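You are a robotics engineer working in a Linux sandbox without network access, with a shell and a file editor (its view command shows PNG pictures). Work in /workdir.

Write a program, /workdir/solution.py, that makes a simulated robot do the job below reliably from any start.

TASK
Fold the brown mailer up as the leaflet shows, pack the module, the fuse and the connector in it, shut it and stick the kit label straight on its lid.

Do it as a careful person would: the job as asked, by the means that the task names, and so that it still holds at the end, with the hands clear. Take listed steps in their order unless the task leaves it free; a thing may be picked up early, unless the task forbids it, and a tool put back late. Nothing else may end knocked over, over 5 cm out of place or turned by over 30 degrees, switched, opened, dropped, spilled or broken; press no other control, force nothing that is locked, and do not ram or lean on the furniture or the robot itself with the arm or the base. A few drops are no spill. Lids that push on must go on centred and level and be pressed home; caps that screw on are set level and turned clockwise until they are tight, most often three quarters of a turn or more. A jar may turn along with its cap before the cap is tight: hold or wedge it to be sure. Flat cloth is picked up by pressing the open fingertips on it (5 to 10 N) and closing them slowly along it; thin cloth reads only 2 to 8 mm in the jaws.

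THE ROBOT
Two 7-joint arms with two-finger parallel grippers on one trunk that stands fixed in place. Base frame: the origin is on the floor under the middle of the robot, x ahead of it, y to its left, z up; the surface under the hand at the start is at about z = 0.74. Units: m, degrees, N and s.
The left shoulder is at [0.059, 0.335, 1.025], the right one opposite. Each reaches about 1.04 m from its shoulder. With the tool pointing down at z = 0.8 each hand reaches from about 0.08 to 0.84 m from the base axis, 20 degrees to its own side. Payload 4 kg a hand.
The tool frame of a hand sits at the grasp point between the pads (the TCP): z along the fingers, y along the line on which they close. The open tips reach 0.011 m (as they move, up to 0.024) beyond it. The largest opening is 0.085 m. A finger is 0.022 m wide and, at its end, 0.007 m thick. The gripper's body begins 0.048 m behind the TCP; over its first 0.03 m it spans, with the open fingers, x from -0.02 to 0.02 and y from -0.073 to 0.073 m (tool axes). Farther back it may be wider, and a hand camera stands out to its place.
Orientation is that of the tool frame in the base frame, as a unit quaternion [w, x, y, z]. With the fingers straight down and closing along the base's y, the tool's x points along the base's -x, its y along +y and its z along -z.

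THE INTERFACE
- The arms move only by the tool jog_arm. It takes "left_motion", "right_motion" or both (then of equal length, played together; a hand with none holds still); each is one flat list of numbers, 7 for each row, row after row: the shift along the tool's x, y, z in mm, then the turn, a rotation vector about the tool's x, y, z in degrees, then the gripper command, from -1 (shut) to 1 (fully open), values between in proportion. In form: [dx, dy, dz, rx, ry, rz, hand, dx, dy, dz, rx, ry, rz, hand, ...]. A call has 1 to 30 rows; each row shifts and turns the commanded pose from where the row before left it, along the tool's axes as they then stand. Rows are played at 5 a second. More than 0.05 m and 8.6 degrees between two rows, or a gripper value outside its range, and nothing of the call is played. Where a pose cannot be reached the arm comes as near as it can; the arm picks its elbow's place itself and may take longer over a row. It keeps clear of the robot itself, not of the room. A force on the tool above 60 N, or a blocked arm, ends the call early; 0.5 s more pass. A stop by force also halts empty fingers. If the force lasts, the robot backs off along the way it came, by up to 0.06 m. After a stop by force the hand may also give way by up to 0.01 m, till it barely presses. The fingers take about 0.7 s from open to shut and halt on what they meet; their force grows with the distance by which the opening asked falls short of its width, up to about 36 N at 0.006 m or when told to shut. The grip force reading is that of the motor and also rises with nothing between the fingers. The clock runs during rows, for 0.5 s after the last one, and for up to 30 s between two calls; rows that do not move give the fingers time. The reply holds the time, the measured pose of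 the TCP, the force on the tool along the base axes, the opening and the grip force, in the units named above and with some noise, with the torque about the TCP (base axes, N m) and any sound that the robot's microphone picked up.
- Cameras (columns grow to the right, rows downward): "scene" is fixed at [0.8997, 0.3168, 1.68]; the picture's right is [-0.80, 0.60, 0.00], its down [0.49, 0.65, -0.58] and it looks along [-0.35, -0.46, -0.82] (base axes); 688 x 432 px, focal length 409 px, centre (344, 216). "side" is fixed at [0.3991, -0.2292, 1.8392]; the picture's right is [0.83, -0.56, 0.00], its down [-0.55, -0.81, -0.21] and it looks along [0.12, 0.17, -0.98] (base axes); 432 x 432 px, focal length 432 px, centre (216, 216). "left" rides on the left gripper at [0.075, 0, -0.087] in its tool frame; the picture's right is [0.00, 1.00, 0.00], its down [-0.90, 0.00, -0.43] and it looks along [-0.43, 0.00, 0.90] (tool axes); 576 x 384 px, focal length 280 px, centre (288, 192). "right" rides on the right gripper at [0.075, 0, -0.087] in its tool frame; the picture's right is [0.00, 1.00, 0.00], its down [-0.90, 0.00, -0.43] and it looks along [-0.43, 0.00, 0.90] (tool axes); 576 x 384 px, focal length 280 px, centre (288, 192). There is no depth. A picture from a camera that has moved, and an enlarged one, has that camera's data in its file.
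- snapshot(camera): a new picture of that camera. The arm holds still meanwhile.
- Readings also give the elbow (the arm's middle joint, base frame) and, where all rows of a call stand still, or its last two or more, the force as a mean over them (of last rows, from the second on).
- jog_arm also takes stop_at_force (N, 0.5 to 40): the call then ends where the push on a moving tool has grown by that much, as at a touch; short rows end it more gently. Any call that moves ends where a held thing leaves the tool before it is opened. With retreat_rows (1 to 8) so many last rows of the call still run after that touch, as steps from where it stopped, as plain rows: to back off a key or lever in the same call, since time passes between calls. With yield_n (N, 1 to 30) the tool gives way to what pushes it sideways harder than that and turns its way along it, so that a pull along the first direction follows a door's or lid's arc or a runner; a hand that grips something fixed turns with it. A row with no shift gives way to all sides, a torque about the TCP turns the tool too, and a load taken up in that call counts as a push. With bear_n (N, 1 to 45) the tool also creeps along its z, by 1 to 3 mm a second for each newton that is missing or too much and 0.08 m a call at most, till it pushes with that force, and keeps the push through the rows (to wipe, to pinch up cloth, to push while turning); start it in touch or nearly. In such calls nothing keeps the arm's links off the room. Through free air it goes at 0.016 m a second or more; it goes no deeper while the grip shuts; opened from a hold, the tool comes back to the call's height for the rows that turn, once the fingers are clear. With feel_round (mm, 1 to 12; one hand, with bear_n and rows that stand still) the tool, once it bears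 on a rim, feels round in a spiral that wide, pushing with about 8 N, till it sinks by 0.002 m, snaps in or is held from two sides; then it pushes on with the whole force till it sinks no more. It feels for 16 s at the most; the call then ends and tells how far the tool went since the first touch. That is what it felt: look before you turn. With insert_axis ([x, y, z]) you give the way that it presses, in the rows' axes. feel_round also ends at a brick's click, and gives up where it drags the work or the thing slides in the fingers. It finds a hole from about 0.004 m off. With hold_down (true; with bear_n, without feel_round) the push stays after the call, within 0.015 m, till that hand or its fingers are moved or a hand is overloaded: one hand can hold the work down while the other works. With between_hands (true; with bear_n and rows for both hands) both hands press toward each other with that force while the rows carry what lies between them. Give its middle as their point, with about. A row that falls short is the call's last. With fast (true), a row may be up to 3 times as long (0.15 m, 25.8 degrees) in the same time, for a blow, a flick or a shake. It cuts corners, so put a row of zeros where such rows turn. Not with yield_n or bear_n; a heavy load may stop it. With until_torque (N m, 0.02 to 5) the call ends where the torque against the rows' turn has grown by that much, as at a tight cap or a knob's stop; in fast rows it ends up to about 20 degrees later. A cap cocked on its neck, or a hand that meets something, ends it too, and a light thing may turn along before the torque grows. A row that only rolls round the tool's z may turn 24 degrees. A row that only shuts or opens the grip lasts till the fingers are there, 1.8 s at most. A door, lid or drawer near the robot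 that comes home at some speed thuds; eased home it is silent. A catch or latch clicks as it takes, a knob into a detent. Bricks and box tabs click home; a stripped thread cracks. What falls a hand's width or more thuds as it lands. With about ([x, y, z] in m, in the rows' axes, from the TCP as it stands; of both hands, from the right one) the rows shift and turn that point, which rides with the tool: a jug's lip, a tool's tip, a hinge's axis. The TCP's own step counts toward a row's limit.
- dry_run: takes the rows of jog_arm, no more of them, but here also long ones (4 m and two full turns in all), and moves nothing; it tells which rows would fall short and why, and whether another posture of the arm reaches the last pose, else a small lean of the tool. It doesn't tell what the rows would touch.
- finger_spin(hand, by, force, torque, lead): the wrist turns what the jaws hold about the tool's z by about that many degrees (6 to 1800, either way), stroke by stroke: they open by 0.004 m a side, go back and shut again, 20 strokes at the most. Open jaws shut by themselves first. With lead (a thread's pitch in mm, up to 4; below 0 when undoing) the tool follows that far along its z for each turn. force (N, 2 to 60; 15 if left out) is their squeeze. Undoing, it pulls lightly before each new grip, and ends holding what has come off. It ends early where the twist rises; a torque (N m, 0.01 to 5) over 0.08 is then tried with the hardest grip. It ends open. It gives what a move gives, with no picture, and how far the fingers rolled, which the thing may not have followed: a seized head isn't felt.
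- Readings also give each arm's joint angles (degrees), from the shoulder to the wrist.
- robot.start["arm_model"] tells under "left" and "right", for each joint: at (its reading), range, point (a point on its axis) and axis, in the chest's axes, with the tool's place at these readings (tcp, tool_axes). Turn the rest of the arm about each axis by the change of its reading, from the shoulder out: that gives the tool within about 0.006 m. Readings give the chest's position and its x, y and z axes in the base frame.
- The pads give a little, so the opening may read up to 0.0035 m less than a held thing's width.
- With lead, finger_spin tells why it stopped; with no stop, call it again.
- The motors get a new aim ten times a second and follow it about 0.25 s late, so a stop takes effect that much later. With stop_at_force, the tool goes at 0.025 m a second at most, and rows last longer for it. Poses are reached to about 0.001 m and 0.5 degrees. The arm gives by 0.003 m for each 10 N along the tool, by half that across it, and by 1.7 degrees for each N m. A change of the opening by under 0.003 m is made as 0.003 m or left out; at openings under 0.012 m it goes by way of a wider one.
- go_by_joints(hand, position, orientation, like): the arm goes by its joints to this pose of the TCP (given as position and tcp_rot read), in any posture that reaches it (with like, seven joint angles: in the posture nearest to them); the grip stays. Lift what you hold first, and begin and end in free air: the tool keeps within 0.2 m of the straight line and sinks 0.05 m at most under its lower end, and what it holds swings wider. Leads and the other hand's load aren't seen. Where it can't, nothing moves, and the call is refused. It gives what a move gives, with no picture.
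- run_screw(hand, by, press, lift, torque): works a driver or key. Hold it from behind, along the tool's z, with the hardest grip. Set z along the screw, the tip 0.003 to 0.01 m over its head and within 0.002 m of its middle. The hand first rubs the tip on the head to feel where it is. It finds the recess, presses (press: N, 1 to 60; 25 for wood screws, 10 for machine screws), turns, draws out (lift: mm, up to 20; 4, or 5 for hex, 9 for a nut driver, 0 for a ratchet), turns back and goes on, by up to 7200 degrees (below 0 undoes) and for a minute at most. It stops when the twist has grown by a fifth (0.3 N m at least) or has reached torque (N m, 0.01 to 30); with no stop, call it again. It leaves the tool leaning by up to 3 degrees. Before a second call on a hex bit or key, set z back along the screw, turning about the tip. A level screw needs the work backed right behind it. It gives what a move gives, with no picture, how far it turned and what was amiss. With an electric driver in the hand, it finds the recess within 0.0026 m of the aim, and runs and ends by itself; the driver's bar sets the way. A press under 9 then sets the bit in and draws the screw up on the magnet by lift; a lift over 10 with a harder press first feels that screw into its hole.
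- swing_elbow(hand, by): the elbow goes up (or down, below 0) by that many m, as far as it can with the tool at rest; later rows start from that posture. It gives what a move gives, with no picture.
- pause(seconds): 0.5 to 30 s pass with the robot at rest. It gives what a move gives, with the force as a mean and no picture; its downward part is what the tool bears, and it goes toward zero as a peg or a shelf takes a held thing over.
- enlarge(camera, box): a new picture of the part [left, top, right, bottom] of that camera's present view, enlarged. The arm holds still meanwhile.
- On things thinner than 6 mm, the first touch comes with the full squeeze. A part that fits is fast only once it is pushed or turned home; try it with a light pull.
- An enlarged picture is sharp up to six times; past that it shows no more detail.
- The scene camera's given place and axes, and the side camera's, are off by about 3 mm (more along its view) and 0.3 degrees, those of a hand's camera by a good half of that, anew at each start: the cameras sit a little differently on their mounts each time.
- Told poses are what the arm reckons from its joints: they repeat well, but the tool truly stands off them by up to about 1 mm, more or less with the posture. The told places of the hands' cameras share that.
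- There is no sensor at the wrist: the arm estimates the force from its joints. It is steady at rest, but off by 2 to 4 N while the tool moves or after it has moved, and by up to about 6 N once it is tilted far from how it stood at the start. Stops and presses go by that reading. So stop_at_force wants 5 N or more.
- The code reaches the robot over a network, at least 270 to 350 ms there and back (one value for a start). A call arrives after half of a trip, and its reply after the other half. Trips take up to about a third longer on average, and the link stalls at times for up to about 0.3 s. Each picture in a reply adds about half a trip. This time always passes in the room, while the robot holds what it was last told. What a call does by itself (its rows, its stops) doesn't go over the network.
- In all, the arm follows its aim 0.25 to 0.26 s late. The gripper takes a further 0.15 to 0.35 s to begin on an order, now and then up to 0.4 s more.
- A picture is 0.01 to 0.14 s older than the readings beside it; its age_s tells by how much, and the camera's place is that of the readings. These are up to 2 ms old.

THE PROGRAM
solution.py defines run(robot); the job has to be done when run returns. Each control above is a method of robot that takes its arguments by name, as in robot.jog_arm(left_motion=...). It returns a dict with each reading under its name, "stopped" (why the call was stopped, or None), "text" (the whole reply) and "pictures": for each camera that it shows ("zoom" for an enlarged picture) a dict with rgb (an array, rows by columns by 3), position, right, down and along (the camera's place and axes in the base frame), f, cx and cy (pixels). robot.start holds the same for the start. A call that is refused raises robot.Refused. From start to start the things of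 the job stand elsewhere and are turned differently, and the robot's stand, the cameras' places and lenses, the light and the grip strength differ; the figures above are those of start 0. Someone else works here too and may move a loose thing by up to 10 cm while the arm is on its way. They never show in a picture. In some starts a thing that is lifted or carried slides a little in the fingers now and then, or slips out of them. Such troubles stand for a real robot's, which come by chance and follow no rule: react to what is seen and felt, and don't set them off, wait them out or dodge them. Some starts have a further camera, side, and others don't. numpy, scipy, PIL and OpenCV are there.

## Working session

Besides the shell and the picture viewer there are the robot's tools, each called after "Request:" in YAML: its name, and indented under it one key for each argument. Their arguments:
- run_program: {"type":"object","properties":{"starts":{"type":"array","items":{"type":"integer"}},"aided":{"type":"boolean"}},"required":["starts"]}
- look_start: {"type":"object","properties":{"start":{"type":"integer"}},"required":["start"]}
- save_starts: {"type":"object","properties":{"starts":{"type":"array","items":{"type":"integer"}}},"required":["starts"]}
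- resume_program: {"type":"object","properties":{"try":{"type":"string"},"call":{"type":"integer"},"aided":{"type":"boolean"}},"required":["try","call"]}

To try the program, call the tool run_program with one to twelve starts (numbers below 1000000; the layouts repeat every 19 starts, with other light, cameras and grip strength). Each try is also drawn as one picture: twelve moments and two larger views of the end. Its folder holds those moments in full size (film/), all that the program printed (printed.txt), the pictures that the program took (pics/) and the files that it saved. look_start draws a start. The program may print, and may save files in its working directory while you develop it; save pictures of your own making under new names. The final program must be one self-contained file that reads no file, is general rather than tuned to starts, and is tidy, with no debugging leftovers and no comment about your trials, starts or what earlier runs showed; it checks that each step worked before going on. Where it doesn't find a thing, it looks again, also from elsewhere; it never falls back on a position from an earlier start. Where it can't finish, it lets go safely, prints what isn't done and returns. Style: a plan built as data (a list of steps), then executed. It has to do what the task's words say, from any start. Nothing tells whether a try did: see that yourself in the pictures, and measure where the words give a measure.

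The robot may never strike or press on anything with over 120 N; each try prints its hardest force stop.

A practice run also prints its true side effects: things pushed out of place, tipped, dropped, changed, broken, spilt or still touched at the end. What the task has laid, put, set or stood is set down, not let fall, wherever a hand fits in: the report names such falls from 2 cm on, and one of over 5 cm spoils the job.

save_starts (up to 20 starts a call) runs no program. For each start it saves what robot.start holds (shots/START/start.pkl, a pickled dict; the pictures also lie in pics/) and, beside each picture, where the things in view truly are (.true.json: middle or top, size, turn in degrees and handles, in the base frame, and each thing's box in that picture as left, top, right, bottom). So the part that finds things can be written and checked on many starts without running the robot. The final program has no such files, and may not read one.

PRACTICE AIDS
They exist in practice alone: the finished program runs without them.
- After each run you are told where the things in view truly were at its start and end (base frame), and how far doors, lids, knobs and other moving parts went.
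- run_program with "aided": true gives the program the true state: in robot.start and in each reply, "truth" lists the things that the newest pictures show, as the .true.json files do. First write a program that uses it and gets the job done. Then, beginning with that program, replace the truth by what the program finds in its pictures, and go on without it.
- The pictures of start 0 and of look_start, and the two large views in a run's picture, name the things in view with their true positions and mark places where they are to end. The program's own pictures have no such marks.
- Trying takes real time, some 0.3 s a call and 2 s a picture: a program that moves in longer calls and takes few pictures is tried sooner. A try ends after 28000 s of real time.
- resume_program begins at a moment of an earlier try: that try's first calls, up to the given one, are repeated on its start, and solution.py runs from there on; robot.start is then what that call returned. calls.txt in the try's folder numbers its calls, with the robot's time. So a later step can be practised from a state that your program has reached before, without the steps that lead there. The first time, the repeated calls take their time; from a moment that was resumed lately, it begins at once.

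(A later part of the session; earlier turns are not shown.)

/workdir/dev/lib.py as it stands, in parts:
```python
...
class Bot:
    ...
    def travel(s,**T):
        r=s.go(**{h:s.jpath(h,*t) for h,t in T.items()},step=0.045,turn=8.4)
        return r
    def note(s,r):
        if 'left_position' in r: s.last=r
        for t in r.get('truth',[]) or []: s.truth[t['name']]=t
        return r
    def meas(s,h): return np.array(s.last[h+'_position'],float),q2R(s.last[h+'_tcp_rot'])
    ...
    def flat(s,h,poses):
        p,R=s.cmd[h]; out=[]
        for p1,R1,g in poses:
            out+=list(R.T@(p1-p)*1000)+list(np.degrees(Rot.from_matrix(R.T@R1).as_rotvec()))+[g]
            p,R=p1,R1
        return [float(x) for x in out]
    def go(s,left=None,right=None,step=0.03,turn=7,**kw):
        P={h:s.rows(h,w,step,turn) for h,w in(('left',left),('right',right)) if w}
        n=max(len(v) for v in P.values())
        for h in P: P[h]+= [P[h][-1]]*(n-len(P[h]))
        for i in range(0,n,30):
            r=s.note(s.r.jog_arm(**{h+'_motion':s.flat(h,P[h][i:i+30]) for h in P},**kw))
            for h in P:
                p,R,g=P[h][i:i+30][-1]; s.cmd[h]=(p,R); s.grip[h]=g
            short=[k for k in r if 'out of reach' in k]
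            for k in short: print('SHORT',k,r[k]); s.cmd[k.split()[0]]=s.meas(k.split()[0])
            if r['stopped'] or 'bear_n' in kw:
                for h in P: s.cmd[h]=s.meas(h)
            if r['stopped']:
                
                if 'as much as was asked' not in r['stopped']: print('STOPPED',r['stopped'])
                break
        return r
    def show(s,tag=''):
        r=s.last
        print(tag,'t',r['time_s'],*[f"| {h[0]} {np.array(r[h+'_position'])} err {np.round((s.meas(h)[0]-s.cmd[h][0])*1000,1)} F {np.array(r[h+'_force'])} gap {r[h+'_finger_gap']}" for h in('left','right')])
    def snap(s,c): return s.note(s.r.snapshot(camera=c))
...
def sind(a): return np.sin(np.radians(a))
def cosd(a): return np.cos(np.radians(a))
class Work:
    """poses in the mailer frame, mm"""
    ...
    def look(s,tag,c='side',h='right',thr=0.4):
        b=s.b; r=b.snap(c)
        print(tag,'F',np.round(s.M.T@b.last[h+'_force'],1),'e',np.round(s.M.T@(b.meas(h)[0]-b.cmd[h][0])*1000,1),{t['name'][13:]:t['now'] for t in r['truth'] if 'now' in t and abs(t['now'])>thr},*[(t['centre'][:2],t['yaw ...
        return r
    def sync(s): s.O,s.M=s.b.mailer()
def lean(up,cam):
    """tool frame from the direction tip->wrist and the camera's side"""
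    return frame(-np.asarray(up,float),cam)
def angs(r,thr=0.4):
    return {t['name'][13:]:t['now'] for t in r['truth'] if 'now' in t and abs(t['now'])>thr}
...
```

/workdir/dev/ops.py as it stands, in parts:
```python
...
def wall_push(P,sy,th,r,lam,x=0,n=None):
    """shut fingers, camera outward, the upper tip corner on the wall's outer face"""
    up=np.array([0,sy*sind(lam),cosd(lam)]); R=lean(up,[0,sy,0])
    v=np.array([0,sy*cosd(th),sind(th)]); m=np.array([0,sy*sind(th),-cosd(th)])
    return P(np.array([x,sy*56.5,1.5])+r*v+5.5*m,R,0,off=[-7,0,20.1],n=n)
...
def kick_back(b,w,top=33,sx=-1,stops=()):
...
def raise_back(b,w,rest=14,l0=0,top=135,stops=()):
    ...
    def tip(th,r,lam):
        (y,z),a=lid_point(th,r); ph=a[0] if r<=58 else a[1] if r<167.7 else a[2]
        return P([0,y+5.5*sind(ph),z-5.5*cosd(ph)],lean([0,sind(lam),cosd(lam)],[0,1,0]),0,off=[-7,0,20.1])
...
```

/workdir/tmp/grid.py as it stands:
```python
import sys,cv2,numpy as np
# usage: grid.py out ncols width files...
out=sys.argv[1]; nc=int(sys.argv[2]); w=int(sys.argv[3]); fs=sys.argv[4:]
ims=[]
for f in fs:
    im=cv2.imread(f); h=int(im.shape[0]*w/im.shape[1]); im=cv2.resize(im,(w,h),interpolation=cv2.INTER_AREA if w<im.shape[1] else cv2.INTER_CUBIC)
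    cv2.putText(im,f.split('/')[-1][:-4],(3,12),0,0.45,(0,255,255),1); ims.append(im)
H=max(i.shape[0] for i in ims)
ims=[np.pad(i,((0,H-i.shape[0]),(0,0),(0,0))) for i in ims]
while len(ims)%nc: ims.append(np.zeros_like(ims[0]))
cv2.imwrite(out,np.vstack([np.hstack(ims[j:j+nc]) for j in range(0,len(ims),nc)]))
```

View /workdir/tmp/g.png

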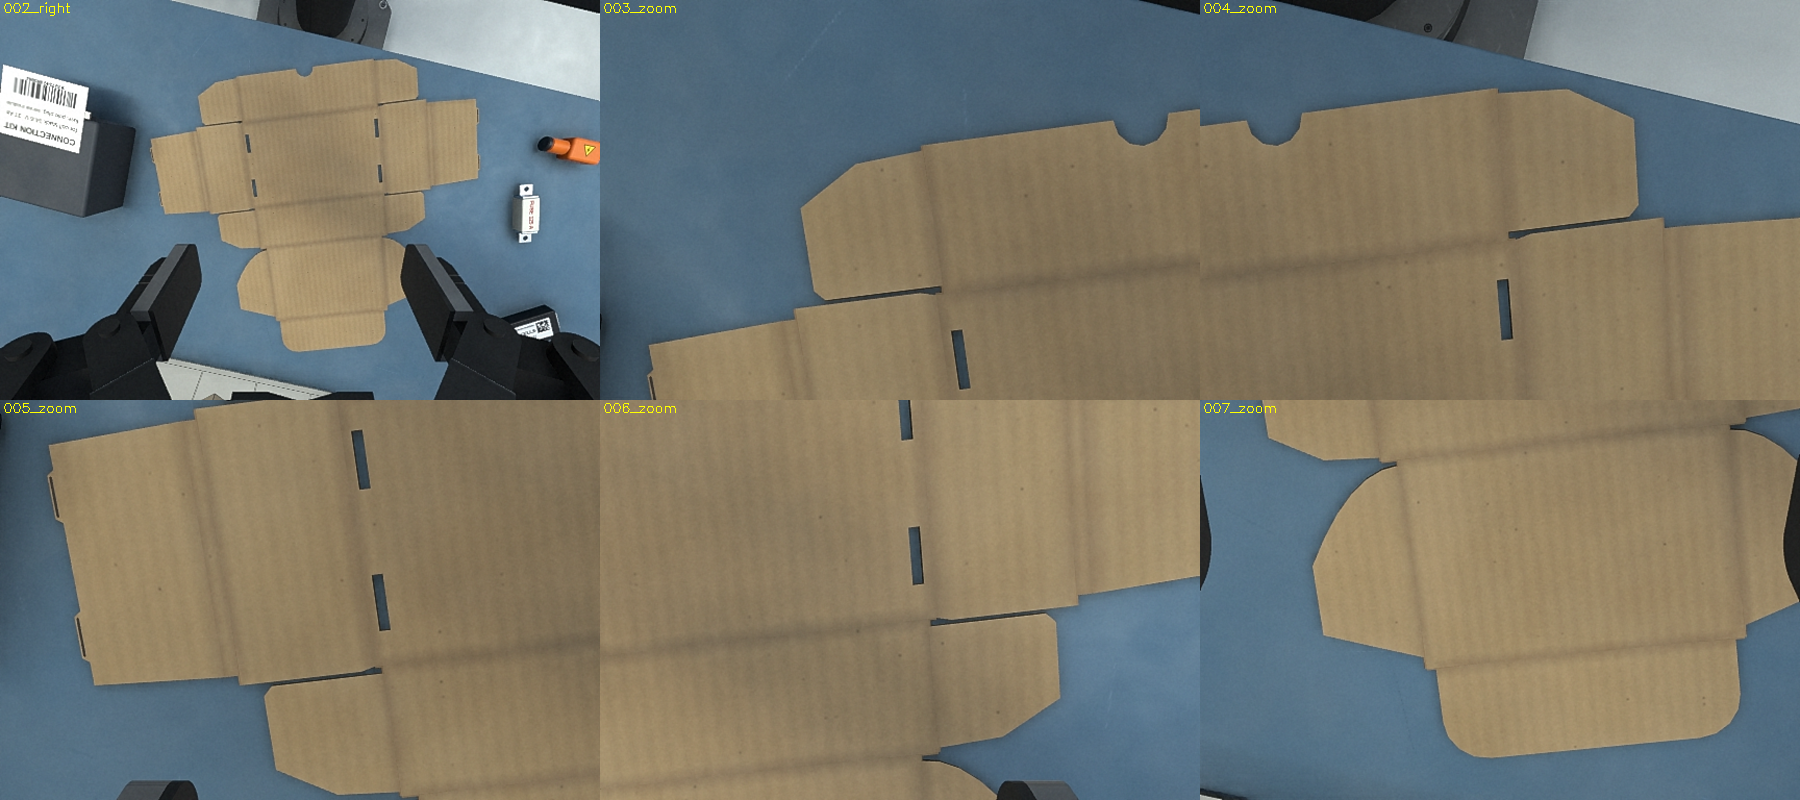

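View /workdir/runs/027_start12/film.png

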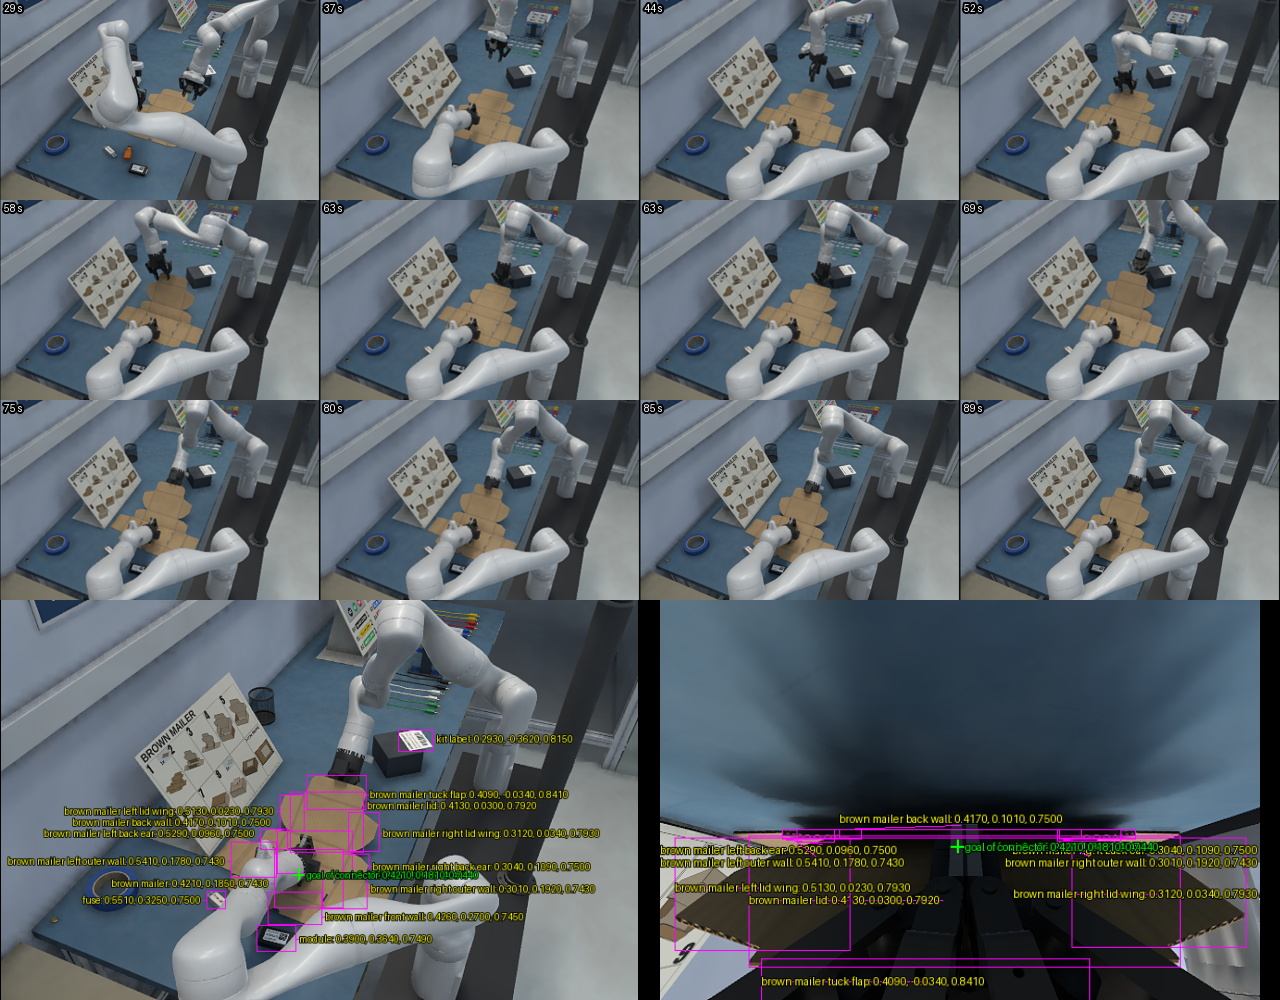

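```bash
cd /workdir; python3 - <<'E'
s=open('dev/lib.py').read()
a=s.index("        for i in range(0,n,30):"); b=s.index("    def show(s,tag")
s=s[:a]+'''        i=0
        while i<n:
            want=dict(s.cmd)
            r=s.note(s.r.jog_arm(**{h+'_motion':s.flat(h,P[h][i:i+30]) for h in P},**kw))
            for h in P:
                p,R,g=P[h][i:i+30][-1]; s.cmd[h]=(p,R); s.grip[h]=g
            short=[k for k in r if 'out of reach' in k]
            for k in short: print('SHORT',k,r[k]); s.cmd[k.split()[0]]=s.meas(k.split()[0])
            if 'bear_n' in kw:
                for h in P: s.cmd[h]=s.meas(h)
            if r['stopped']:
                for h in s.cmd: s.cmd[h]=s.meas(h)
                if 'as much as was asked' not in r['stopped']: print('STOPPED',r['stopped'][:70],r['left_force'],r['right_force'])
                if 'left the tool' not in r['stopped']: break
                i+=int(r['stopped'].split('row ')[1].split()[0])-1
                for h in s.cmd:
                    if h not in P: P[h]=[want[h]+(s.grip[h],)]*n
                continue
            i+=30
        return r
'''+s[b:]
s=s.replace("""print(tag,'F',np.round(s.M.T@b.last[h+'_force'],1),'e',np.round(s.M.T@(b.meas(h)[0]-b.cmd[h][0])*1000,1),""","""print(tag,*[f"{h[0]} F{np.round(s.M.T@b.last[h+'_force']).astype(int).tolist()} e{np.round(s.M.T@(b.meas(h)[0]-b.cmd[h][0])*1000).astype(int).tolist()}".replace(', ',',') for h in('left','right')],""")
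open('dev/lib.py','w').write(s)
E
cat > solution.py <<'E'
import sys; sys.path.insert(0,'/workdir/dev')
from ops import *
def run(robot):
    b=Bot(robot)
    w=Work(b); P=w.pose
    RH=lean([0,-sind(55),cosd(55)],[-1,0,0])
    b.cmd['left']=P([0,-30,-5],RH)[:2]; b.grip['left']=-1
    a=kick_back(b,w,top=46); w.sync()
    raise_back(b,w,a['back wall'],a.get('lid',-1))
E
```

```text
(no output)
```

Request:
resume_program:
  try: "runs/022_start12"
  call: 13
  aided: true

```text
start 12: the program ran to its end; ended at 91 s after 32 calls; force stops 0; side effects: bx box back is still touched; bx box is still touched; picture: runs/028_start12/film.png
truly, at the start (base frame, m): brown mailer middle [0.342, 0.019, 0.741], turned -81.0 degrees; module middle [0.39, 0.364, 0.749], turned -174.0 degrees; brown mailer inside top [0.346, 0.02, 0.743], turned -81.0 degrees; fuse middle [0.551, 0.325, 0.75], turned 159.0 degrees; connector middle [0.47, 0.302, 0.751], turned -73.0 degrees; kit label middle [0.293, -0.362, 0.815], turned -51.0 degrees; brown mailer right outer wall middle [0.361, -0.099, 0.741], turned to -0.0 degrees (shut 90.0, open 0.0); brown mailer right back ear middle [0.443, -0.078, 0.741], turned to 0.0 degrees (shut 90.0, open 0.0); brown mailer back wall middle [0.427, 0.033, 0.741], turned to -0.0 degrees (shut 90.0, open 0.0); brown mailer right wall top middle [0.366, -0.131, 0.741], turned to 0.0 degrees (shut 90.0, open 0.0); brown mailer right front ear middle [0.277, -0.105, 0.741], turned to -0.0 degrees (shut 90.0, open 0.0); brown mailer front wall middle [0.258, 0.006, 0.741], turned to 0.0 degrees (shut 90.0, open 0.0); brown mailer right inner wall middle [0.371, -0.162, 0.741], turned to 0.0 degrees (shut 90.0, open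 0.0); masking tape middle [0.797, 0.385, 0.752], turned -82.0 degrees; brown mailer right lid wing middle [0.526, -0.053, 0.741], turned to 0.0 degrees (shut 90.0, open 0.0); brown mailer lid middle [0.509, 0.046, 0.741], turned to -0.0 degrees (shut 90.0, open 0.0)
truly, at the end (base frame, m): brown mailer middle [0.414, 0.078, 0.741], turned 178.0 degrees; module middle [0.39, 0.364, 0.749], turned -174.0 degrees; brown mailer inside top [0.414, 0.074, 0.743], turned 178.0 degrees; fuse middle [0.551, 0.325, 0.75], turned 159.0 degrees; connector middle [0.47, 0.302, 0.751], turned -73.0 degrees; kit label middle [0.293, -0.362, 0.815], turned -51.0 degrees; brown mailer front wall middle [0.417, 0.163, 0.742], turned to 0.1 degrees (shut 90.0, open 0.0); brown mailer back wall middle [0.412, 0.012, 0.769], turned to 70.9 degrees (shut 90.0, open 0.0); brown mailer lid middle [0.411, -0.003, 0.851], turned to 13.6 degrees (shut 90.0, open 0.0); brown mailer right lid wing middle [0.31, 0.0, 0.852], turned to 0.0 degrees (shut 90.0, open 0.0); brown mailer left lid wing middle [0.512, -0.007, 0.852], turned to 0.0 degrees (shut 90.0, open 0.0); brown mailer right front ear middle [0.304, 0.165, 0.742], turned to 0.0 degrees (shut 90.0, open 0.0); brown mailer left front ear middle [0.529, 0.158, 0.742], turned to 0.0 degrees (shut 90.0, open 0.0); brown mailer right back ear middle [0.299, 0.016, 0.768], turned to 0.0 degrees (shut 90.0, open 0.0); brown mailer left back ear middle [0.524, 0.008, 0.768], turned to -0.0 degrees (shut 90.0, open 0.0); brown mailer right outer wall middle [0.294, 0.082, 0.742], turned to 0.0 degrees (shut 90.0, open 0.0)
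truly, parts that move: brown mailer right outer wall turns from 90 (shut) to 0 (open) degrees: -0 at the start, -0 to -0 on the way, 0 at the end; brown mailer right back ear turns from 90 (shut) to 0 (open) degrees: 0 at the start, 0 to 0.1 on the way, 0 at the end; brown mailer back wall turns from 90 (shut) to 0 (open) degrees: -0 at the start, -0 to 133.7 on the way, 70.9 at the end; brown mailer right wall top turns from 90 (shut) to 0 (open) degrees: 0 at the start, 0 to 0.1 on the way, 0.1 at the end; brown mailer right front ear turns from 90 (shut) to 0 (open) degrees: -0 at the start, -0 to -0 on the way, 0 at the end; brown mailer front wall turns from 90 (shut) to 0 (open) degrees: 0 at the start, 0 to 0.1 on the way, 0.1 at the end; brown mailer right inner wall turns from 90 (shut) to 0 (open) degrees: 0 at the start, 0 to 0 on the way, 0 at the end; brown mailer right lid wing turns from 90 (shut) to 0 (open) degrees: 0 at the start, 0 to 0.1 on the way, 0 at the end
46 l F[2,-1,33] e[1,3,13] r F[-8,2,2] e[-2,3,0] {'lid': 12.1, 'back wall': 46.2} ([0.414, 0.078], 178.0, 0)
STOPPED stopped in row 3 (right hand): the held thing left the tool; the comma [0.3, 1.9, 2.6] [2.7, -0.7, 0.6]
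free l F[0,1,33] e[1,3,13] r F[-3,1,2] e[1,0,0] {'back wall': 12.9} ([0.414, 0.077], 178.0, 0)
under l F[0,2,33] e[1,3,13] r F[-2,1,1] e[0,0,-1] {'lid': -1.3, 'back wall': 12.9} ([0.414, 0.077], 178.0, 0)
up l F[0,2,33] e[1,3,13] r F[-2,3,-2] e[0,1,0] {'tuck flap': 1.6, 'lid': 9.7, 'back wall': 48.2} ([0.414, 0.077], 178.0, 0)
(45, 195, 62) l F[0,2,32] e[1,3,13] r F[-3,3,1] e[1,1,0] {'tuck flap': 1.6, 'lid': 9.4, 'back wall': 49.3} ([0.414, 0.077], 178.0, 0)
(47, 160, 60) l F[0,2,32] e[1,3,13] r F[-3,7,7] e[1,2,3] {'tuck flap': 1.4, 'lid': 34.3, 'back wall': 33.2} ([0.414, 0.077], 178.0, 0)
(52, 120, 56) l F[0,1,33] e[1,3,13] r F[-3,3,1] e[0,1,0] {'lid': 26.3, 'tuck flap': 1.2, 'back wall': 44.4} ([0.414, 0.077], 178.0, 0)
(58, 85, 50) l F[0,1,33] e[1,3,13] r F[-4,5,0] e[0,1,1] {'lid': 24.6, 'back wall': 52.6, 'tuck flap': 1.1} ([0.414, 0.077], 178.0, 0)
(70, 60, 45) l F[0,1,33] e[1,3,13] r F[-2,6,2] e[0,2,0] {'lid': 17.0, 'back wall': 69.3, 'tuck flap': 1.1} ([0.414, 0.077], 178.0, 0)
(80, 48, 42) l F[0,1,32] e[1,3,13] r F[0,9,20] e[0,0,10] {'back wall': 82.2, 'lid': 16.3} ([0.414, 0.077], 178.0, 0)
(100, 48, 42) l F[1,0,33] e[1,2,13] r F[-3,7,-1] e[0,2,0] {'back wall': 99.1, 'lid': 15.0} ([0.414, 0.078], 178.0, 0)
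(120, 48, 50) l F[1,0,33] e[1,2,13] r F[-2,6,1] e[0,2,0] {'back wall': 118.7, 'lid': 15.1, 'tuck flap': 1.1} ([0.414, 0.078], 178.0, 0)
(135, 48, 55) l F[1,0,33] e[1,2,13] r F[-1,8,5] e[1,3,2] {'back wall': 133.6, 'lid': 8.4, 'tuck flap': 1.1} ([0.414, 0.078], 178.0, 0)
free l F[1,0,33] e[1,2,13] r F[-2,1,2] e[0,0,0] {'back wall': 70.9, 'lid': 13.6} ([0.414, 0.078], 178.0, 0)
```

```bash
cd /workdir; tail -8 runs/028_start12/calls.txt | cut -c1-150; cat runs/013_start4/solution.py | tail -22; cat runs/013_start4/printed.txt; python3 tmp/grid.py tmp/g.png 3 600 runs/028_start12/film/*.png; ls runs/028_start12/film
```

```text
38 83.3 s snapshot
39 85.1 s jog_arm
40 85.5 s snapshot
41 87.0 s jog_arm
42 87.4 s snapshot
43 87.9 s snapshot
44 90.4 s jog_arm
45 90.8 s snapshot
import sys; sys.path.insert(0,'/workdir/dev')
from lib import *
def run(robot):
    b=Bot(robot); b.snap('side'); O,M=b.mailer()
    W=lambda x,y,z:O+M@np.array([x,y,z])/1000
    def look(tag,P=None,c='side'):
        r=b.snap(c); print(tag,b.last['right_force'],'front',[t['now'] for t in r['truth'] if t['name'].endswith('front wall')],[(t['centre'],t['yaw'],t['tilt']) for t in r['truth'] if t['name']=='brown mailer'])
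    b.go(left=[(b.cmd['left'][0]-[0,0,0.013],None,-1,3)]); b.show()
    R0=frame([0,0,-1],M@[1,0,0]); off=(0,0.0425,0.011)
    def at(a,r=0.045):
        tilt=min(35,80-a) if a<80 else 0
        if a<80: return tip_pose(W(55,-56.5,1.5)+M@Rx(-a)@np.array([0,-r,-0.0015-(0.0575-r)*np.tan(np.radians(90-tilt-a))]),M@Rx(tilt)@M.T@R0,off)
        return tip_pose(W(55,-56.5,1.5)+M@Rx(-a)@np.array([0,-r,-0.0015]),R0,off)
    a0=0
    for a1,w in ((50,0),(20,0),(70,0),(35,0),(90,0),(50,0),(50,20),(90,20),(50,0),(110,0),(65,0),(130,0),(80,0),(130,0),(80,0),(80,20)):
        b.go(right=[at(a) for a in np.linspace(a0,a1,9)[1:]]+[(None,None,None,2)])
        if w: robot.pause(seconds=w)
        look(f'arc {a1} {w}'); a0=a1
    b.snap('right')
 t 70.5 | l [0.3601 0.1126 0.7627] err [-0.2  0.2 12.7] F [-3.5  2.9 52.3] gap 0.0 | r [ 0.2941 -0.0131  0.7649] err [-0.3  0.   0.2] F [-2.  -1.2  1.4] gap 0.085
arc 50 0 [-3.8, -2.1, -1.8] front [49.0] [([0.368, 0.05, 0.741], -82.0, 0)]
arc 20 0 [-0.7, 0.4, 0.6] front [23.1] [([0.368, 0.05, 0.741], -82.0, 0)]
arc 70 0 [-8.8, -1.4, 0.1] front [68.7] [([0.368, 0.05, 0.741], -82.0, 0)]
arc 35 0 [0.1, -1.3, 0.4] front [35.2] [([0.368, 0.05, 0.741], -82.0, 0)]
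arc 90 0 [-5.7, -2.1, 1.3] front [89.1] [([0.368, 0.05, 0.741], -82.0, 0)]
arc 50 0 [-0.9, 0.0, -0.7] front [49.7] [([0.368, 0.05, 0.741], -82.0, 0)]
arc 50 20 [-1.0, -0.2, -0.9] front [49.7] [([0.368, 0.05, 0.741], -82.0, 0)]
arc 90 20 [-5.5, -2.7, -0.1] front [88.3] [([0.368, 0.05, 0.741], -82.0, 0)]
arc 50 0 [-0.4, -1.9, 0.3] front [50.7] [([0.368, 0.05, 0.741], -82.0, 0)]
arc 110 0 [-6.0, -0.9, 1.9] front [106.8] [([0.368, 0.05, 0.741], -82.0, 0)]
arc 65 0 [-0.9, -0.5, 1.5] front [63.8] [([0.368, 0.049, 0.741], -82.0, 0)]
arc 130 0 [-4.9, -2.4, 4.9] front [125.7] [([0.368, 0.049, 0.741], -82.0, 0)]
arc 80 0 [-1.8, -1.5, 0.4] front [80.9] [([0.369, 0.049, 0.741], -82.0, 0)]
arc 130 0 [-3.9, -1.9, 6.7] front [126.2] [([0.369, 0.049, 0.741], -82.0, 0)]
arc 80 0 [-2.9, -1.9, 0.8] front [81.0] [([0.369, 0.049, 0.741], -82.0, 0)]
arc 80 20 [-2.9, -2.1, 0.9] front [81.0] [([0.369, 0.049, 0.741], -82.0, 0)]
00_29s.png
01_37s.png
02_44s.png
03_52s.png
04_58s.png
05_63s.png
06_70s.png
07_76s.png
08_81s.png
09_87s.png
10_88s.png
11_91s.png
```

```bash
cd /workdir; cat > solution.py <<'E'
import sys; sys.path.insert(0,'/workdir/dev')
from ops import *
def run(robot):
    b=Bot(robot)
    w=Work(b); P=w.pose
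    RH=lean([0,-sind(55),cosd(55)],[-1,0,0])
    b.grip['left']=-1; b.cmd['left']=(b.cmd['left'][0]-w.M@[0.001,0.002,0.013],b.cmd['left'][1])
    W=lambda a,r=52,lam=45:wall_push(P,1,a,r,lam)
    b.go(right=[P([0,130,40],lean([0,sind(45),cosd(45)],[0,1,0]))]); w.look('free')
    robot.pause(seconds=20); w.look('free')
    b.go(right=[W(a) for a in np.linspace(60,135,16)]); w.look('135'); robot.pause(seconds=25); w.look('135')
    b.go(right=[W(a) for a in np.linspace(135,70,12)]+[P([0,130,40],lean([0,sind(45),cosd(45)],[0,1,0]))]); w.look('free')
    robot.pause(seconds=20); w.look('free')
E
```

```text
(no output)
```

Request:
resume_program:
  try: "runs/028_start12"
  call: 44
  aided: true

```text
start 12: the program ran to its end; ended at 170 s after 12 calls; force stops 0; side effects: bx box is still touched; picture: runs/029_start12/film.png
truly, at the start (base frame, m): brown mailer middle [0.342, 0.019, 0.741], turned -81.0 degrees; module middle [0.39, 0.364, 0.749], turned -174.0 degrees; brown mailer inside top [0.346, 0.02, 0.743], turned -81.0 degrees; fuse middle [0.551, 0.325, 0.75], turned 159.0 degrees; connector middle [0.47, 0.302, 0.751], turned -73.0 degrees; kit label middle [0.293, -0.362, 0.815], turned -51.0 degrees; brown mailer right outer wall middle [0.361, -0.099, 0.741], turned to -0.0 degrees (shut 90.0, open 0.0); brown mailer right back ear middle [0.443, -0.078, 0.741], turned to 0.0 degrees (shut 90.0, open 0.0); brown mailer back wall middle [0.427, 0.033, 0.741], turned to -0.0 degrees (shut 90.0, open 0.0); brown mailer right wall top middle [0.366, -0.131, 0.741], turned to 0.0 degrees (shut 90.0, open 0.0); brown mailer right front ear middle [0.277, -0.105, 0.741], turned to -0.0 degrees (shut 90.0, open 0.0);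 brown mailer front wall middle [0.258, 0.006, 0.741], turned to 0.0 degrees (shut 90.0, open 0.0); brown mailer right inner wall middle [0.371, -0.162, 0.741], turned to 0.0 degrees (shut 90.0, open 0.0); masking tape middle [0.797, 0.385, 0.752], turned -82.0 degrees; brown mailer right lid wing middle [0.526, -0.053, 0.741], turned to 0.0 degrees (shut 90.0, open 0.0); brown mailer lid middle [0.509, 0.046, 0.741], turned to -0.0 degrees (shut 90.0, open 0.0)
truly, at the end (base frame, m): brown mailer middle [0.414, 0.078, 0.741], turned 178.0 degrees; module middle [0.39, 0.364, 0.749], turned -174.0 degrees; brown mailer inside top [0.414, 0.074, 0.743], turned 178.0 degrees; fuse middle [0.551, 0.325, 0.75], turned 159.0 degrees; connector middle [0.47, 0.302, 0.751], turned -73.0 degrees; kit label middle [0.293, -0.362, 0.815], turned -51.0 degrees; brown mailer front wall middle [0.417, 0.163, 0.742], turned to 0.1 degrees (shut 90.0, open 0.0); brown mailer back wall middle [0.412, 0.016, 0.77], turned to 78.9 degrees (shut 90.0, open 0.0); brown mailer lid middle [0.412, 0.012, 0.853], turned to 13.2 degrees (shut 90.0, open 0.0); brown mailer right front ear middle [0.304, 0.166, 0.742], turned to 0.0 degrees (shut 90.0, open 0.0); brown mailer left front ear middle [0.529, 0.158, 0.742], turned to 0.0 degrees (shut 90.0, open 0.0); brown mailer right outer wall middle [0.294, 0.082, 0.742], turned to 0.0 degrees (shut 90.0, open 0.0); brown mailer left outer wall middle [0.534, 0.074, 0.742], turned to 0.0 degrees (shut 90.0, open 0.0); brown mailer right lid wing middle [0.311, 0.016, 0.854], turned to 0.0 degrees (shut 90.0, open 0.0); brown mailer left lid wing middle [0.512, 0.009, 0.854], turned to 0.0 degrees (shut 90.0, open 0.0); brown mailer right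 back ear middle [0.3, 0.02, 0.769], turned to -0.0 degrees (shut 90.0, open 0.0)
truly, parts that move: brown mailer right outer wall turns from 90 (shut) to 0 (open) degrees: -0 at the start, -0 to -0 on the way, 0 at the end; brown mailer right back ear turns from 90 (shut) to 0 (open) degrees: 0 at the start, 0 to 0.1 on the way, -0 at the end; brown mailer back wall turns from 90 (shut) to 0 (open) degrees: -0 at the start, -0 to 133.9 on the way, 78.9 at the end; brown mailer right wall top turns from 90 (shut) to 0 (open) degrees: 0 at the start, 0 to 0.1 on the way, 0.1 at the end; brown mailer right front ear turns from 90 (shut) to 0 (open) degrees: -0 at the start, -0 to -0 on the way, 0 at the end; brown mailer front wall turns from 90 (shut) to 0 (open) degrees: 0 at the start, 0 to 0.1 on the way, 0.1 at the end; brown mailer right inner wall turns from 90 (shut) to 0 (open) degrees: 0 at the start, 0 to 0 on the way, 0 at the end; brown mailer right lid wing turns from 90 (shut) to 0 (open) degrees: 0 at the start, 0 to 0.1 on the way, 0 at the end
free l F[1,-1,34] e[1,2,13] r F[-2,2,2] e[1,0,0] {'lid': 13.6, 'back wall': 68.9} ([0.414, 0.078], 178.0, 0)
free l F[1,-1,34] e[1,2,13] r F[-2,2,2] e[1,0,0] {'lid': 13.6, 'back wall': 68.9} ([0.414, 0.078], 178.0, 0)
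135 l F[1,-1,33] e[1,2,13] r F[-1,6,2] e[0,2,0] {'back wall': 133.9, 'lid': 7.9, 'tuck flap': 1.0} ([0.414, 0.078], 178.0, 0)
135 l F[1,-1,33] e[1,2,13] r F[-1,6,2] e[0,2,0] {'back wall': 133.9, 'lid': 7.8, 'tuck flap': 1.0} ([0.414, 0.078], 178.0, 0)
free l F[1,-2,33] e[1,2,13] r F[-3,1,1] e[1,0,0] {'back wall': 78.9, 'lid': 13.2} ([0.414, 0.078], 178.0, 0)
free l F[1,-2,33] e[1,2,13] r F[-3,1,1] e[1,0,0] {'back wall': 78.9, 'lid': 13.2} ([0.414, 0.078], 178.0, 0)
```

```bash
cd /workdir; cat > solution.py <<'E'
import sys; sys.path.insert(0,'/workdir/dev')
from ops import *
def run(robot):
    b=Bot(robot)
    w=Work(b); P=w.pose
    b.grip['left']=-1; b.cmd['left']=(b.cmd['left'][0]-w.M@[0.001,0.002,0.013],b.cmd['left'][1])
    W=lambda a,r=52,lam=45:wall_push(P,1,a,r,lam)
    away=P([0,130,40],lean([0,sind(45),cosd(45)],[0,1,0]))
    b.go(right=[away])
    for top,t in((135,0),(135,0),(135,2),(135,5),(135,10),(135,30),(135,60),(145,0),(145,10)):
        b.go(right=[W(a) for a in np.linspace(60,top,10)]); a1=angs(b.snap('side')) if top>135 else None
        while t>0: robot.pause(seconds=min(t,30)); t-=30
        b.go(right=[W(a) for a in np.linspace(top,70,8)]+[away]); print(top,a1,b.last['time_s'],angs(b.snap('side')))
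E
```

```text
(no output)
```

Request:
resume_program:
  try: "runs/028_start12"
  call: 44
  aided: true

```text
start 12: the program ran to its end; ended at 274 s after 37 calls; force stops 0; side effects: bx box is still touched; picture: runs/030_start12/film.png
truly, at the start (base frame, m): brown mailer middle [0.342, 0.019, 0.741], turned -81.0 degrees; module middle [0.39, 0.364, 0.749], turned -174.0 degrees; brown mailer inside top [0.346, 0.02, 0.743], turned -81.0 degrees; fuse middle [0.551, 0.325, 0.75], turned 159.0 degrees; connector middle [0.47, 0.302, 0.751], turned -73.0 degrees; kit label middle [0.293, -0.362, 0.815], turned -51.0 degrees; brown mailer right outer wall middle [0.361, -0.099, 0.741], turned to -0.0 degrees (shut 90.0, open 0.0); brown mailer right back ear middle [0.443, -0.078, 0.741], turned to 0.0 degrees (shut 90.0, open 0.0); brown mailer back wall middle [0.427, 0.033, 0.741], turned to -0.0 degrees (shut 90.0, open 0.0); brown mailer right wall top middle [0.366, -0.131, 0.741], turned to 0.0 degrees (shut 90.0, open 0.0); brown mailer right front ear middle [0.277, -0.105, 0.741], turned to -0.0 degrees (shut 90.0, open 0.0); brown mailer front wall middle [0.258, 0.006, 0.741], turned to 0.0 degrees (shut 90.0, open 0.0); brown mailer right inner wall middle [0.371, -0.162, 0.741], turned to 0.0 degrees (shut 90.0, open 0.0); masking tape middle [0.797, 0.385, 0.752], turned -82.0 degrees; brown mailer right lid wing middle [0.526, -0.053, 0.741], turned to 0.0 degrees (shut 90.0, open 0.0); brown mailer lid middle [0.509, 0.046, 0.741], turned to -0.0 degrees (shut 90.0, open 0.0)
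truly, at the end (base frame, m): brown mailer middle [0.414, 0.079, 0.741], turned 178.0 degrees; module middle [0.39, 0.364, 0.749], turned -174.0 degrees; brown mailer inside top [0.414, 0.075, 0.743], turned 178.0 degrees; fuse middle [0.551, 0.325, 0.75], turned 159.0 degrees; kit label middle [0.293, -0.362, 0.815], turned -51.0 degrees; brown mailer front wall middle [0.417, 0.164, 0.742], turned to 0.1 degrees (shut 90.0, open 0.0); brown mailer back wall middle [0.412, 0.019, 0.77], turned to 82.8 degrees (shut 90.0, open 0.0); brown mailer lid middle [0.412, 0.015, 0.854], turned to 7.4 degrees (shut 90.0, open 0.0); brown mailer right front ear middle [0.305, 0.167, 0.742], turned to 0.1 degrees (shut 90.0, open 0.0); brown mailer left front ear middle [0.529, 0.16, 0.742], turned to 0.0 degrees (shut 90.0, open 0.0); brown mailer right outer wall middle [0.294, 0.083, 0.742], turned to 0.1 degrees (shut 90.0, open 0.0); brown mailer left outer wall middle [0.534, 0.075, 0.742], turned to 0.1 degrees (shut 90.0, open 0.0); brown mailer right lid wing middle [0.311, 0.019, 0.855], turned to 0.0 degrees (shut 90.0, open 0.0); brown mailer left lid wing middle [0.513, 0.012, 0.855], turned to 0.0 degrees (shut 90.0, open 0.0); brown mailer right back ear middle [0.3, 0.022, 0.769], turned to -1.0 degrees (shut 90.0, open 0.0); brown mailer left back ear middle [0.525, 0.015, 0.769], turned to -1.0 degrees (shut 90.0, open 0.0)
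truly, parts that move: brown mailer right outer wall turns from 90 (shut) to 0 (open) degrees: -0 at the start, -0 to 0.1 on the way, 0.1 at the end; brown mailer right back ear turns from 90 (shut) to 0 (open) degrees: 0 at the start, -10.8 to 0 on the way, -1 at the end; brown mailer back wall turns from 90 (shut) to 0 (open) degrees: -0 at the start, -0 to 140 on the way, 82.8 at the end; brown mailer right wall top turns from 90 (shut) to 0 (open) degrees: 0 at the start, 0 to 0 on the way, 0 at the end; brown mailer right front ear turns from 90 (shut) to 0 (open) degrees: -0 at the start, -0 to 0.1 on the way, 0.1 at the end; brown mailer front wall turns from 90 (shut) to 0 (open) degrees: 0 at the start, 0 to 0.1 on the way, 0.1 at the end; brown mailer right inner wall turns from 90 (shut) to 0 (open) degrees: 0 at the start, 0 to 0 on the way, 0 at the end; brown mailer right lid wing turns from 90 (shut) to 0 (open) degrees: 0 at the start, 0 to 0 on the way, 0 at the end
135 None 98.4 {'back wall': 72.5, 'lid': 13.4}
135 None 104.8 {'back wall': 74.6, 'lid': 13.5}
135 None 114.1 {'back wall': 77.9, 'lid': 13.4}
135 None 126.3 {'back wall': 78.9, 'lid': 13.4}
135 None 143.6 {'back wall': 79.2, 'lid': 13.3}
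135 None 180.9 {'back wall': 79.2, 'lid': 13.4}
135 None 249.1 {'back wall': 79.2, 'lid': 13.3}
145 {'back wall': 138.7, 'tuck flap': 0.9, 'left back ear': -7.3, 'right back ear': -7.3} 256.1 {'back wall': 80.6, 'lid': 10.8, 'right back ear': -1.1, 'left back ear': -1.1}
145 {'back wall': 139.2, 'tuck flap': 0.9, 'left back ear': -8.4, 'right back ear': -8.4} 273.8 {'back wall': 82.8, 'lid': 7.4, 'right back ear': -1.0, 'left back ear': -1.0}
```

```bash
cd /workdir; cat >> dev/ops.py <<'E'
Z=np.array([0,0,1.]); X=np.array([1,0,0.]); Y=np.array([0,1,0.])
def tilt(d,a,cam): return lean(d*sind(a)+Z*cosd(a),cam)
def up(t,dz): return (t[0]+[0,0,dz/1000],)+tuple(t[1:3])
def hold(b,w,h,tip,d,a,cam,force=40,high=260):
    R=tilt(d,a,cam); low=3+ (4.5*sind(a) if abs(cam@d)<0.5 else 9*sind(a))
    G=lambda z,n=None:w.pose([tip[0],tip[1],z],R,n=n)
    b.travel(**{h:G(high)}); b.go(**{h:[G(low+12),G(low+2,3),G(low-force*0.4,5)]}); w.look('hold')
def chain(r0,L,ang):
    a=np.cumsum(ang); return r0+np.dot(L,cosd(a)),1.5+np.dot(L,sind(a)),a[-1]
def lift_end(b,w,h,d,lat,r0,L,share,top,pre,cam,gap=50,stops=(),wait=3,high=260):
    def G(r,z,t=5,n=None): return w.pose(d*r+lat+Z*z,tilt(d,t,cam),gap,d,n)
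    e=r0+sum(L)
    b.travel(**{h:G(e+8,high)})
    b.go(**{h:[G(e+8,10),G(e+5,-0.7,n=3),G(e-pre[0],-0.7,n=3)]}); w.look('edge')
    def at(th):
        r,z,a=chain(r0,L,np.array(share)*th); k=th/top
        return G(r+1.5*sind(a)-np.interp(k,np.linspace(0,1,len(pre)),pre),z-1.5*cosd(a)-0.7-3*k,5+10*k)
    a0=0
    for a1 in tuple(stops)+(top,):
        b.go(**{h:[at(a) for a in np.linspace(a0,a1,max(3,int((a1-a0)/top*14)))[1:]]}); w.look(a1); a0=a1
    b.r.pause(seconds=wait)
    r,z,a=chain(r0,L,np.array(share)*top*0.6)
    b.go(**{h:[at(a) for a in np.linspace(top,top*0.7,4)[1:]]+[G(r+15,z-4,15),G(r+30,z+60,15)]}); return angs(w.look('free'))
def stick(w,d,lat,r,z,ph,lam,n=None):
    """upper tip corner touches the outer face of a panel of slope ph at (r,z)"""
    return w.pose(d*(r+5.5*sind(ph))+lat+Z*(z-5.5*cosd(ph)),tilt(d,lam,d),0,off=[-7,0,20.1],n=n)
E
cat > solution.py <<'E'
import sys; sys.path.insert(0,'/workdir/dev')
from ops import *
def run(robot):
    b=Bot(robot)
    w=Work(b); P=w.pose
    hold(b,w,'left',(0,-25),-Y,50,-X,40,high=120); w.sync()
    a=lift_end(b,w,'right',Y,0*X,56.5,[58,109.7,50.1],[0.1,1,0.25],28,[4,4,4],-X,stops=(5,12,20),high=120)
    ang0=np.array([a.get(k,0) for k in('back wall','lid','tuck flap')])
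    L=[58,109.7,50.1]
    def edge(ang,e,lam,out=0):
        r,z,ph=chain(56.5,L,ang)
        return P([0,r+1.5*sind(ph)+out,z-1.5*cosd(ph)],tilt(Y,lam,Y),0,off=[-11,0,24.1-e])
    b.go(right=[up(edge(ang0,25,25,20),60),edge(ang0,25,25,20),edge(ang0,25,25,2)]); w.look('under')
    def pose(B):
        s=0.41*B
        return np.array([B,max(ang0[1]+0.75*s,0),0.2*s])
    for seg in ((4,8,12,16),(20,25,30,35),(40,45,50,55),(60,65,70)):
        b.go(right=[edge(pose(B),25,np.interp(B,[0,15,30,70],[25,55,50,10])) for B in seg]); w.look(seg[-1])
    robot.pause(seconds=3)
    b.go(right=[edge(pose(B),25,np.interp(B,[0,15,30,70],[25,55,50,10])) for B in(65,60,55,50,45,40)]+[edge(pose(40),25,45,70)]); w.look('free'); b.snap('scene')
E
```

```text
(no output)
```

Request:
resume_program:
  try: "runs/020_start12"
  call: 9
  aided: true

```text
start 12: the program ran to its end; ended at 84 s after 31 calls; force stops 0; side effects: bx box is still touched; picture: runs/031_start12/film.png
truly, at the start (base frame, m): brown mailer middle [0.342, 0.019, 0.741], turned -81.0 degrees; module middle [0.39, 0.364, 0.749], turned -174.0 degrees; brown mailer inside top [0.346, 0.02, 0.743], turned -81.0 degrees; fuse middle [0.551, 0.325, 0.75], turned 159.0 degrees; connector middle [0.47, 0.302, 0.751], turned -73.0 degrees; kit label middle [0.293, -0.362, 0.815], turned -51.0 degrees; brown mailer right outer wall middle [0.361, -0.099, 0.741], turned to -0.0 degrees (shut 90.0, open 0.0); brown mailer right back ear middle [0.443, -0.078, 0.741], turned to 0.0 degrees (shut 90.0, open 0.0); brown mailer back wall middle [0.427, 0.033, 0.741], turned to -0.0 degrees (shut 90.0, open 0.0); brown mailer right wall top middle [0.366, -0.131, 0.741], turned to 0.0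 degrees (shut 90.0, open 0.0); brown mailer right front ear middle [0.277, -0.105, 0.741], turned to -0.0 degrees (shut 90.0, open 0.0); brown mailer front wall middle [0.258, 0.006, 0.741], turned to 0.0 degrees (shut 90.0, open 0.0); brown mailer right inner wall middle [0.371, -0.162, 0.741], turned to 0.0 degrees (shut 90.0, open 0.0); masking tape middle [0.797, 0.385, 0.752], turned -82.0 degrees; brown mailer right lid wing middle [0.526, -0.053, 0.741], turned to 0.0 degrees (shut 90.0, open 0.0); brown mailer lid middle [0.509, 0.046, 0.741], turned to -0.0 degrees (shut 90.0, open 0.0)
truly, at the end (base frame, m): brown mailer middle [0.417, 0.08, 0.741], turned -179.0 degrees; module middle [0.39, 0.364, 0.749], turned -174.0 degrees; brown mailer inside top [0.417, 0.076, 0.743], turned -179.0 degrees; fuse middle [0.551, 0.325, 0.75], turned 159.0 degrees; connector middle [0.47, 0.302, 0.751], turned -73.0 degrees; kit label middle [0.293, -0.362, 0.815], turned -51.0 degrees; brown mailer front wall middle [0.416, 0.165, 0.742], turned to 0.1 degrees (shut 90.0, open 0.0); brown mailer tuck flap middle [0.42, -0.108, 0.882], turned to 1.4 degrees (shut 90.0, open 0.0); brown mailer right front ear middle [0.304, 0.163, 0.742], turned to 0.0 degrees (shut 90.0, open 0.0); brown mailer left front ear middle [0.528, 0.166, 0.742], turned to 0.0 degrees (shut 90.0, open 0.0); brown mailer back wall middle [0.418, 0.001, 0.759], turned to 38.0 degrees (shut 90.0, open 0.0); brown mailer right outer wall middle [0.297, 0.078, 0.742], turned to 0.0 degrees (shut 90.0, open 0.0); brown mailer left outer wall middle [0.537, 0.082, 0.742], turned to 0.0 degrees (shut 90.0, open 0.0); brown mailer lid middle [0.419, -0.057, 0.82], turned to 12.4 degrees (shut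 90.0, open 0.0); brown mailer right wall top middle [0.265, 0.078, 0.742], turned to 0.1 degrees (shut 90.0, open 0.0); brown mailer left wall top middle [0.57, 0.082, 0.742], turned to 0.1 degrees (shut 90.0, open 0.0)
truly, parts that move: brown mailer right outer wall turns from 90 (shut) to 0 (open) degrees: -0 at the start, -0 to -0 on the way, 0 at the end; brown mailer right back ear turns from 90 (shut) to 0 (open) degrees: 0 at the start, 0 to 0.1 on the way, 0.1 at the end; brown mailer back wall turns from 90 (shut) to 0 (open) degrees: -0 at the start, -0 to 76.7 on the way, 38 at the end; brown mailer right wall top turns from 90 (shut) to 0 (open) degrees: 0 at the start, 0 to 0.1 on the way, 0.1 at the end; brown mailer right front ear turns from 90 (shut) to 0 (open) degrees: -0 at the start, -0 to -0 on the way, 0 at the end; brown mailer front wall turns from 90 (shut) to 0 (open) degrees: 0 at the start, 0 to 0.1 on the way, 0.1 at the end; brown mailer right inner wall turns from 90 (shut) to 0 (open) degrees: 0 at the start, 0 to 0 on the way, 0 at the end; brown mailer right lid wing turns from 90 (shut) to 0 (open) degrees: 0 at the start, 0 to 0.1 on the way, 0 at the end
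hold l F[3,-6,42] e[0,-1,16] r F[-2,1,1] e[1,0,-1] {} ([0.417, 0.08], -179.0, 0)
edge l F[3,-6,42] e[0,-1,16] r F[0,9,5] e[0,4,1] {} ([0.417, 0.08], -179.0, 0)
5 l F[3,-6,42] e[0,-1,16] r F[-1,9,1] e[-1,4,-2] {'tuck flap': 0.7, 'lid': 2.5, 'back wall': 1.6} ([0.417, 0.08], -179.0, 0)
12 l F[3,-6,42] e[0,-1,16] r F[-2,10,2] e[-1,4,-1] {'tuck flap': 2.7, 'lid': 6.5, 'back wall': 4.3} ([0.417, 0.08], -179.0, 0)
20 l F[3,-6,42] e[0,-1,16] r F[-1,11,2] e[-1,5,-1] {'tuck flap': 5.8, 'lid': 12.0, 'back wall': 6.5} ([0.417, 0.08], -179.0, 0)
28 l F[2,-6,41] e[0,-1,16] r F[-1,10,5] e[0,5,1] {'tuck flap': 9.0, 'lid': 23.5, 'back wall': 4.3} ([0.417, 0.08], -179.0, 0)
free l F[3,-5,42] e[0,-1,16] r F[-2,1,1] e[0,0,-1] {'tuck flap': 1.0, 'lid': 8.5} ([0.417, 0.08], -179.0, 0)
under l F[2,-5,41] e[0,-1,16] r F[0,17,29] e[-3,8,7] {'tuck flap': 1.0, 'lid': 8.5} ([0.417, 0.08], -179.0, 0)
16 l F[3,-5,41] e[0,-1,16] r F[-3,3,0] e[0,0,0] {'tuck flap': 2.1, 'lid': 20.4, 'back wall': 10.4} ([0.417, 0.08], -179.0, 0)
35 l F[2,-5,42] e[0,-1,16] r F[-4,4,0] e[0,-1,-1] {'tuck flap': 2.5, 'lid': 27.7, 'back wall': 30.6} ([0.417, 0.08], -179.0, 0)
55 l F[2,-5,42] e[0,-1,16] r F[-1,3,2] e[0,0,-1] {'tuck flap': 2.4, 'lid': 27.7, 'back wall': 56.2} ([0.417, 0.08], -179.0, 0)
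70 l F[3,-5,42] e[0,-1,16] r F[-1,2,1] e[1,0,-1] {'tuck flap': 2.4, 'lid': 27.2, 'back wall': 76.1} ([0.417, 0.08], -179.0, 0)
free l F[2,-5,42] e[0,0,16] r F[-2,2,0] e[1,-1,0] {'tuck flap': 1.4, 'back wall': 38.0, 'lid': 12.4} ([0.417, 0.08], -179.0, 0)
```

```bash
cd /workdir; cat >> dev/ops.py <<'E'
def fork(b,w,h,d,lat,r0,L,lift,pre,keys,cam,gap=50,high=260,wait=(3,3),verbose=True,lean0=38):
    """lift: hinge angles at the top of the friction lift; keys: (angles, depth, lean)"""
    def G(r,z,t=5,n=None): return w.pose(d*r+lat+Z*z,tilt(d,t,cam),gap,d,n)
    e=r0+sum(L); lift=np.array(lift,float)
    b.travel(**{h:G(e+8,high)})
    b.go(**{h:[G(e+8,10),G(e+5,-0.7,n=3),G(e-pre,-0.7,n=3)]}); w.look('edge')
    def at(k,p=pre):
        r,z,a=chain(r0,L,lift*k)
        return G(r+1.5*sind(a)-p,z-1.5*cosd(a)-0.7-3*k,5+10*k)
    b.go(**{h:[at(k) for k in np.linspace(0,1,15)[1:]]}); w.look('lifted')
    b.r.pause(seconds=wait[0])
    b.go(**{h:[at(0.8),at(0.6,0),at(0.45,-6),G(e+8,4.5,lean0)]}); w.look('free')
    def on(ang,dep,lam):
        r,z,a=chain(r0,L,ang); a2=min(a,90-lam) if False else a
        r,z=r+1.5*sind(a),z-1.5*cosd(a); el=max(a,90-lam)
        return G(r-dep*cosd(el),max(4.5,z-dep*sind(el)),lam)
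    K=[np.r_[k[0],k[1],k[2]] for k in keys]
    b.go(**{h:[on(K[0][:-2],*K[0][-2:])+(3,)]}); w.look('under')
    def seg(k0,k1):
        n=max(2,int(np.abs(k1-k0).max()/4)); return [on(k[:-2],*k[-2:]) for k in np.linspace(k0,k1,n+1)[1:]]
    for k0,k1 in zip(K,K[1:]):
        b.go(**{h:seg(k0,k1)}); w.look(k1.tolist())
    b.r.pause(seconds=wait[1])
    return K,seg,G
def overfold(b,w,h,d,lat,r0,a0,top,r=48,lams=(42,55),wait=6,high=260):
    S=lambda a,out=0:stick(w,d,lat,r0+r*cosd(a)+out,1.5+r*sind(a),a,np.interp(a,[100,140],lams))
    return S
E
cat > solution.py <<'E'
import sys; sys.path.insert(0,'/workdir/dev')
from ops import *
def run(robot):
    b=Bot(robot)
    w=Work(b); P=w.pose
    hold(b,w,'left',(0,-25),-Y,50,-X,40,high=120); w.sync()
    keys=[((0,10,0),22,38),((8,20,2),22,45),((30,27,2),22,20),((50,27,2),22,5),((100,27,2),22,0)]
    K,seg,G=fork(b,w,'right',Y,0*X,56.5,[58,109.7,50.1],(5,28,9),4,keys,-X,high=120)
    k=K[-1].copy(); k[:2]=55,10
    b.go(right=seg(K[-1],k)); 
    b.go(right=[up(b.cmd['right']+(None,),60)]); w.look('free')
    S=overfold(b,w,'right',Y,0*X,56.5,50,140)
    b.go(right=[G(230,260,0)])
    b.travel(right=up(S(50,120),150)); b.go(right=[S(50,100),S(50,8)]); w.look('under')
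    for a0,a1 in((50,90),(90,120),(120,142)):
        b.go(right=[S(a) for a in np.linspace(a0,a1,8)]); w.look(a1)
    robot.pause(seconds=6); w.look('held'); b.snap('scene')
    b.go(right=[S(a) for a in np.linspace(142,70,10)]+[S(70,60)]); w.look('free')
E
```

```text
(no output)
```

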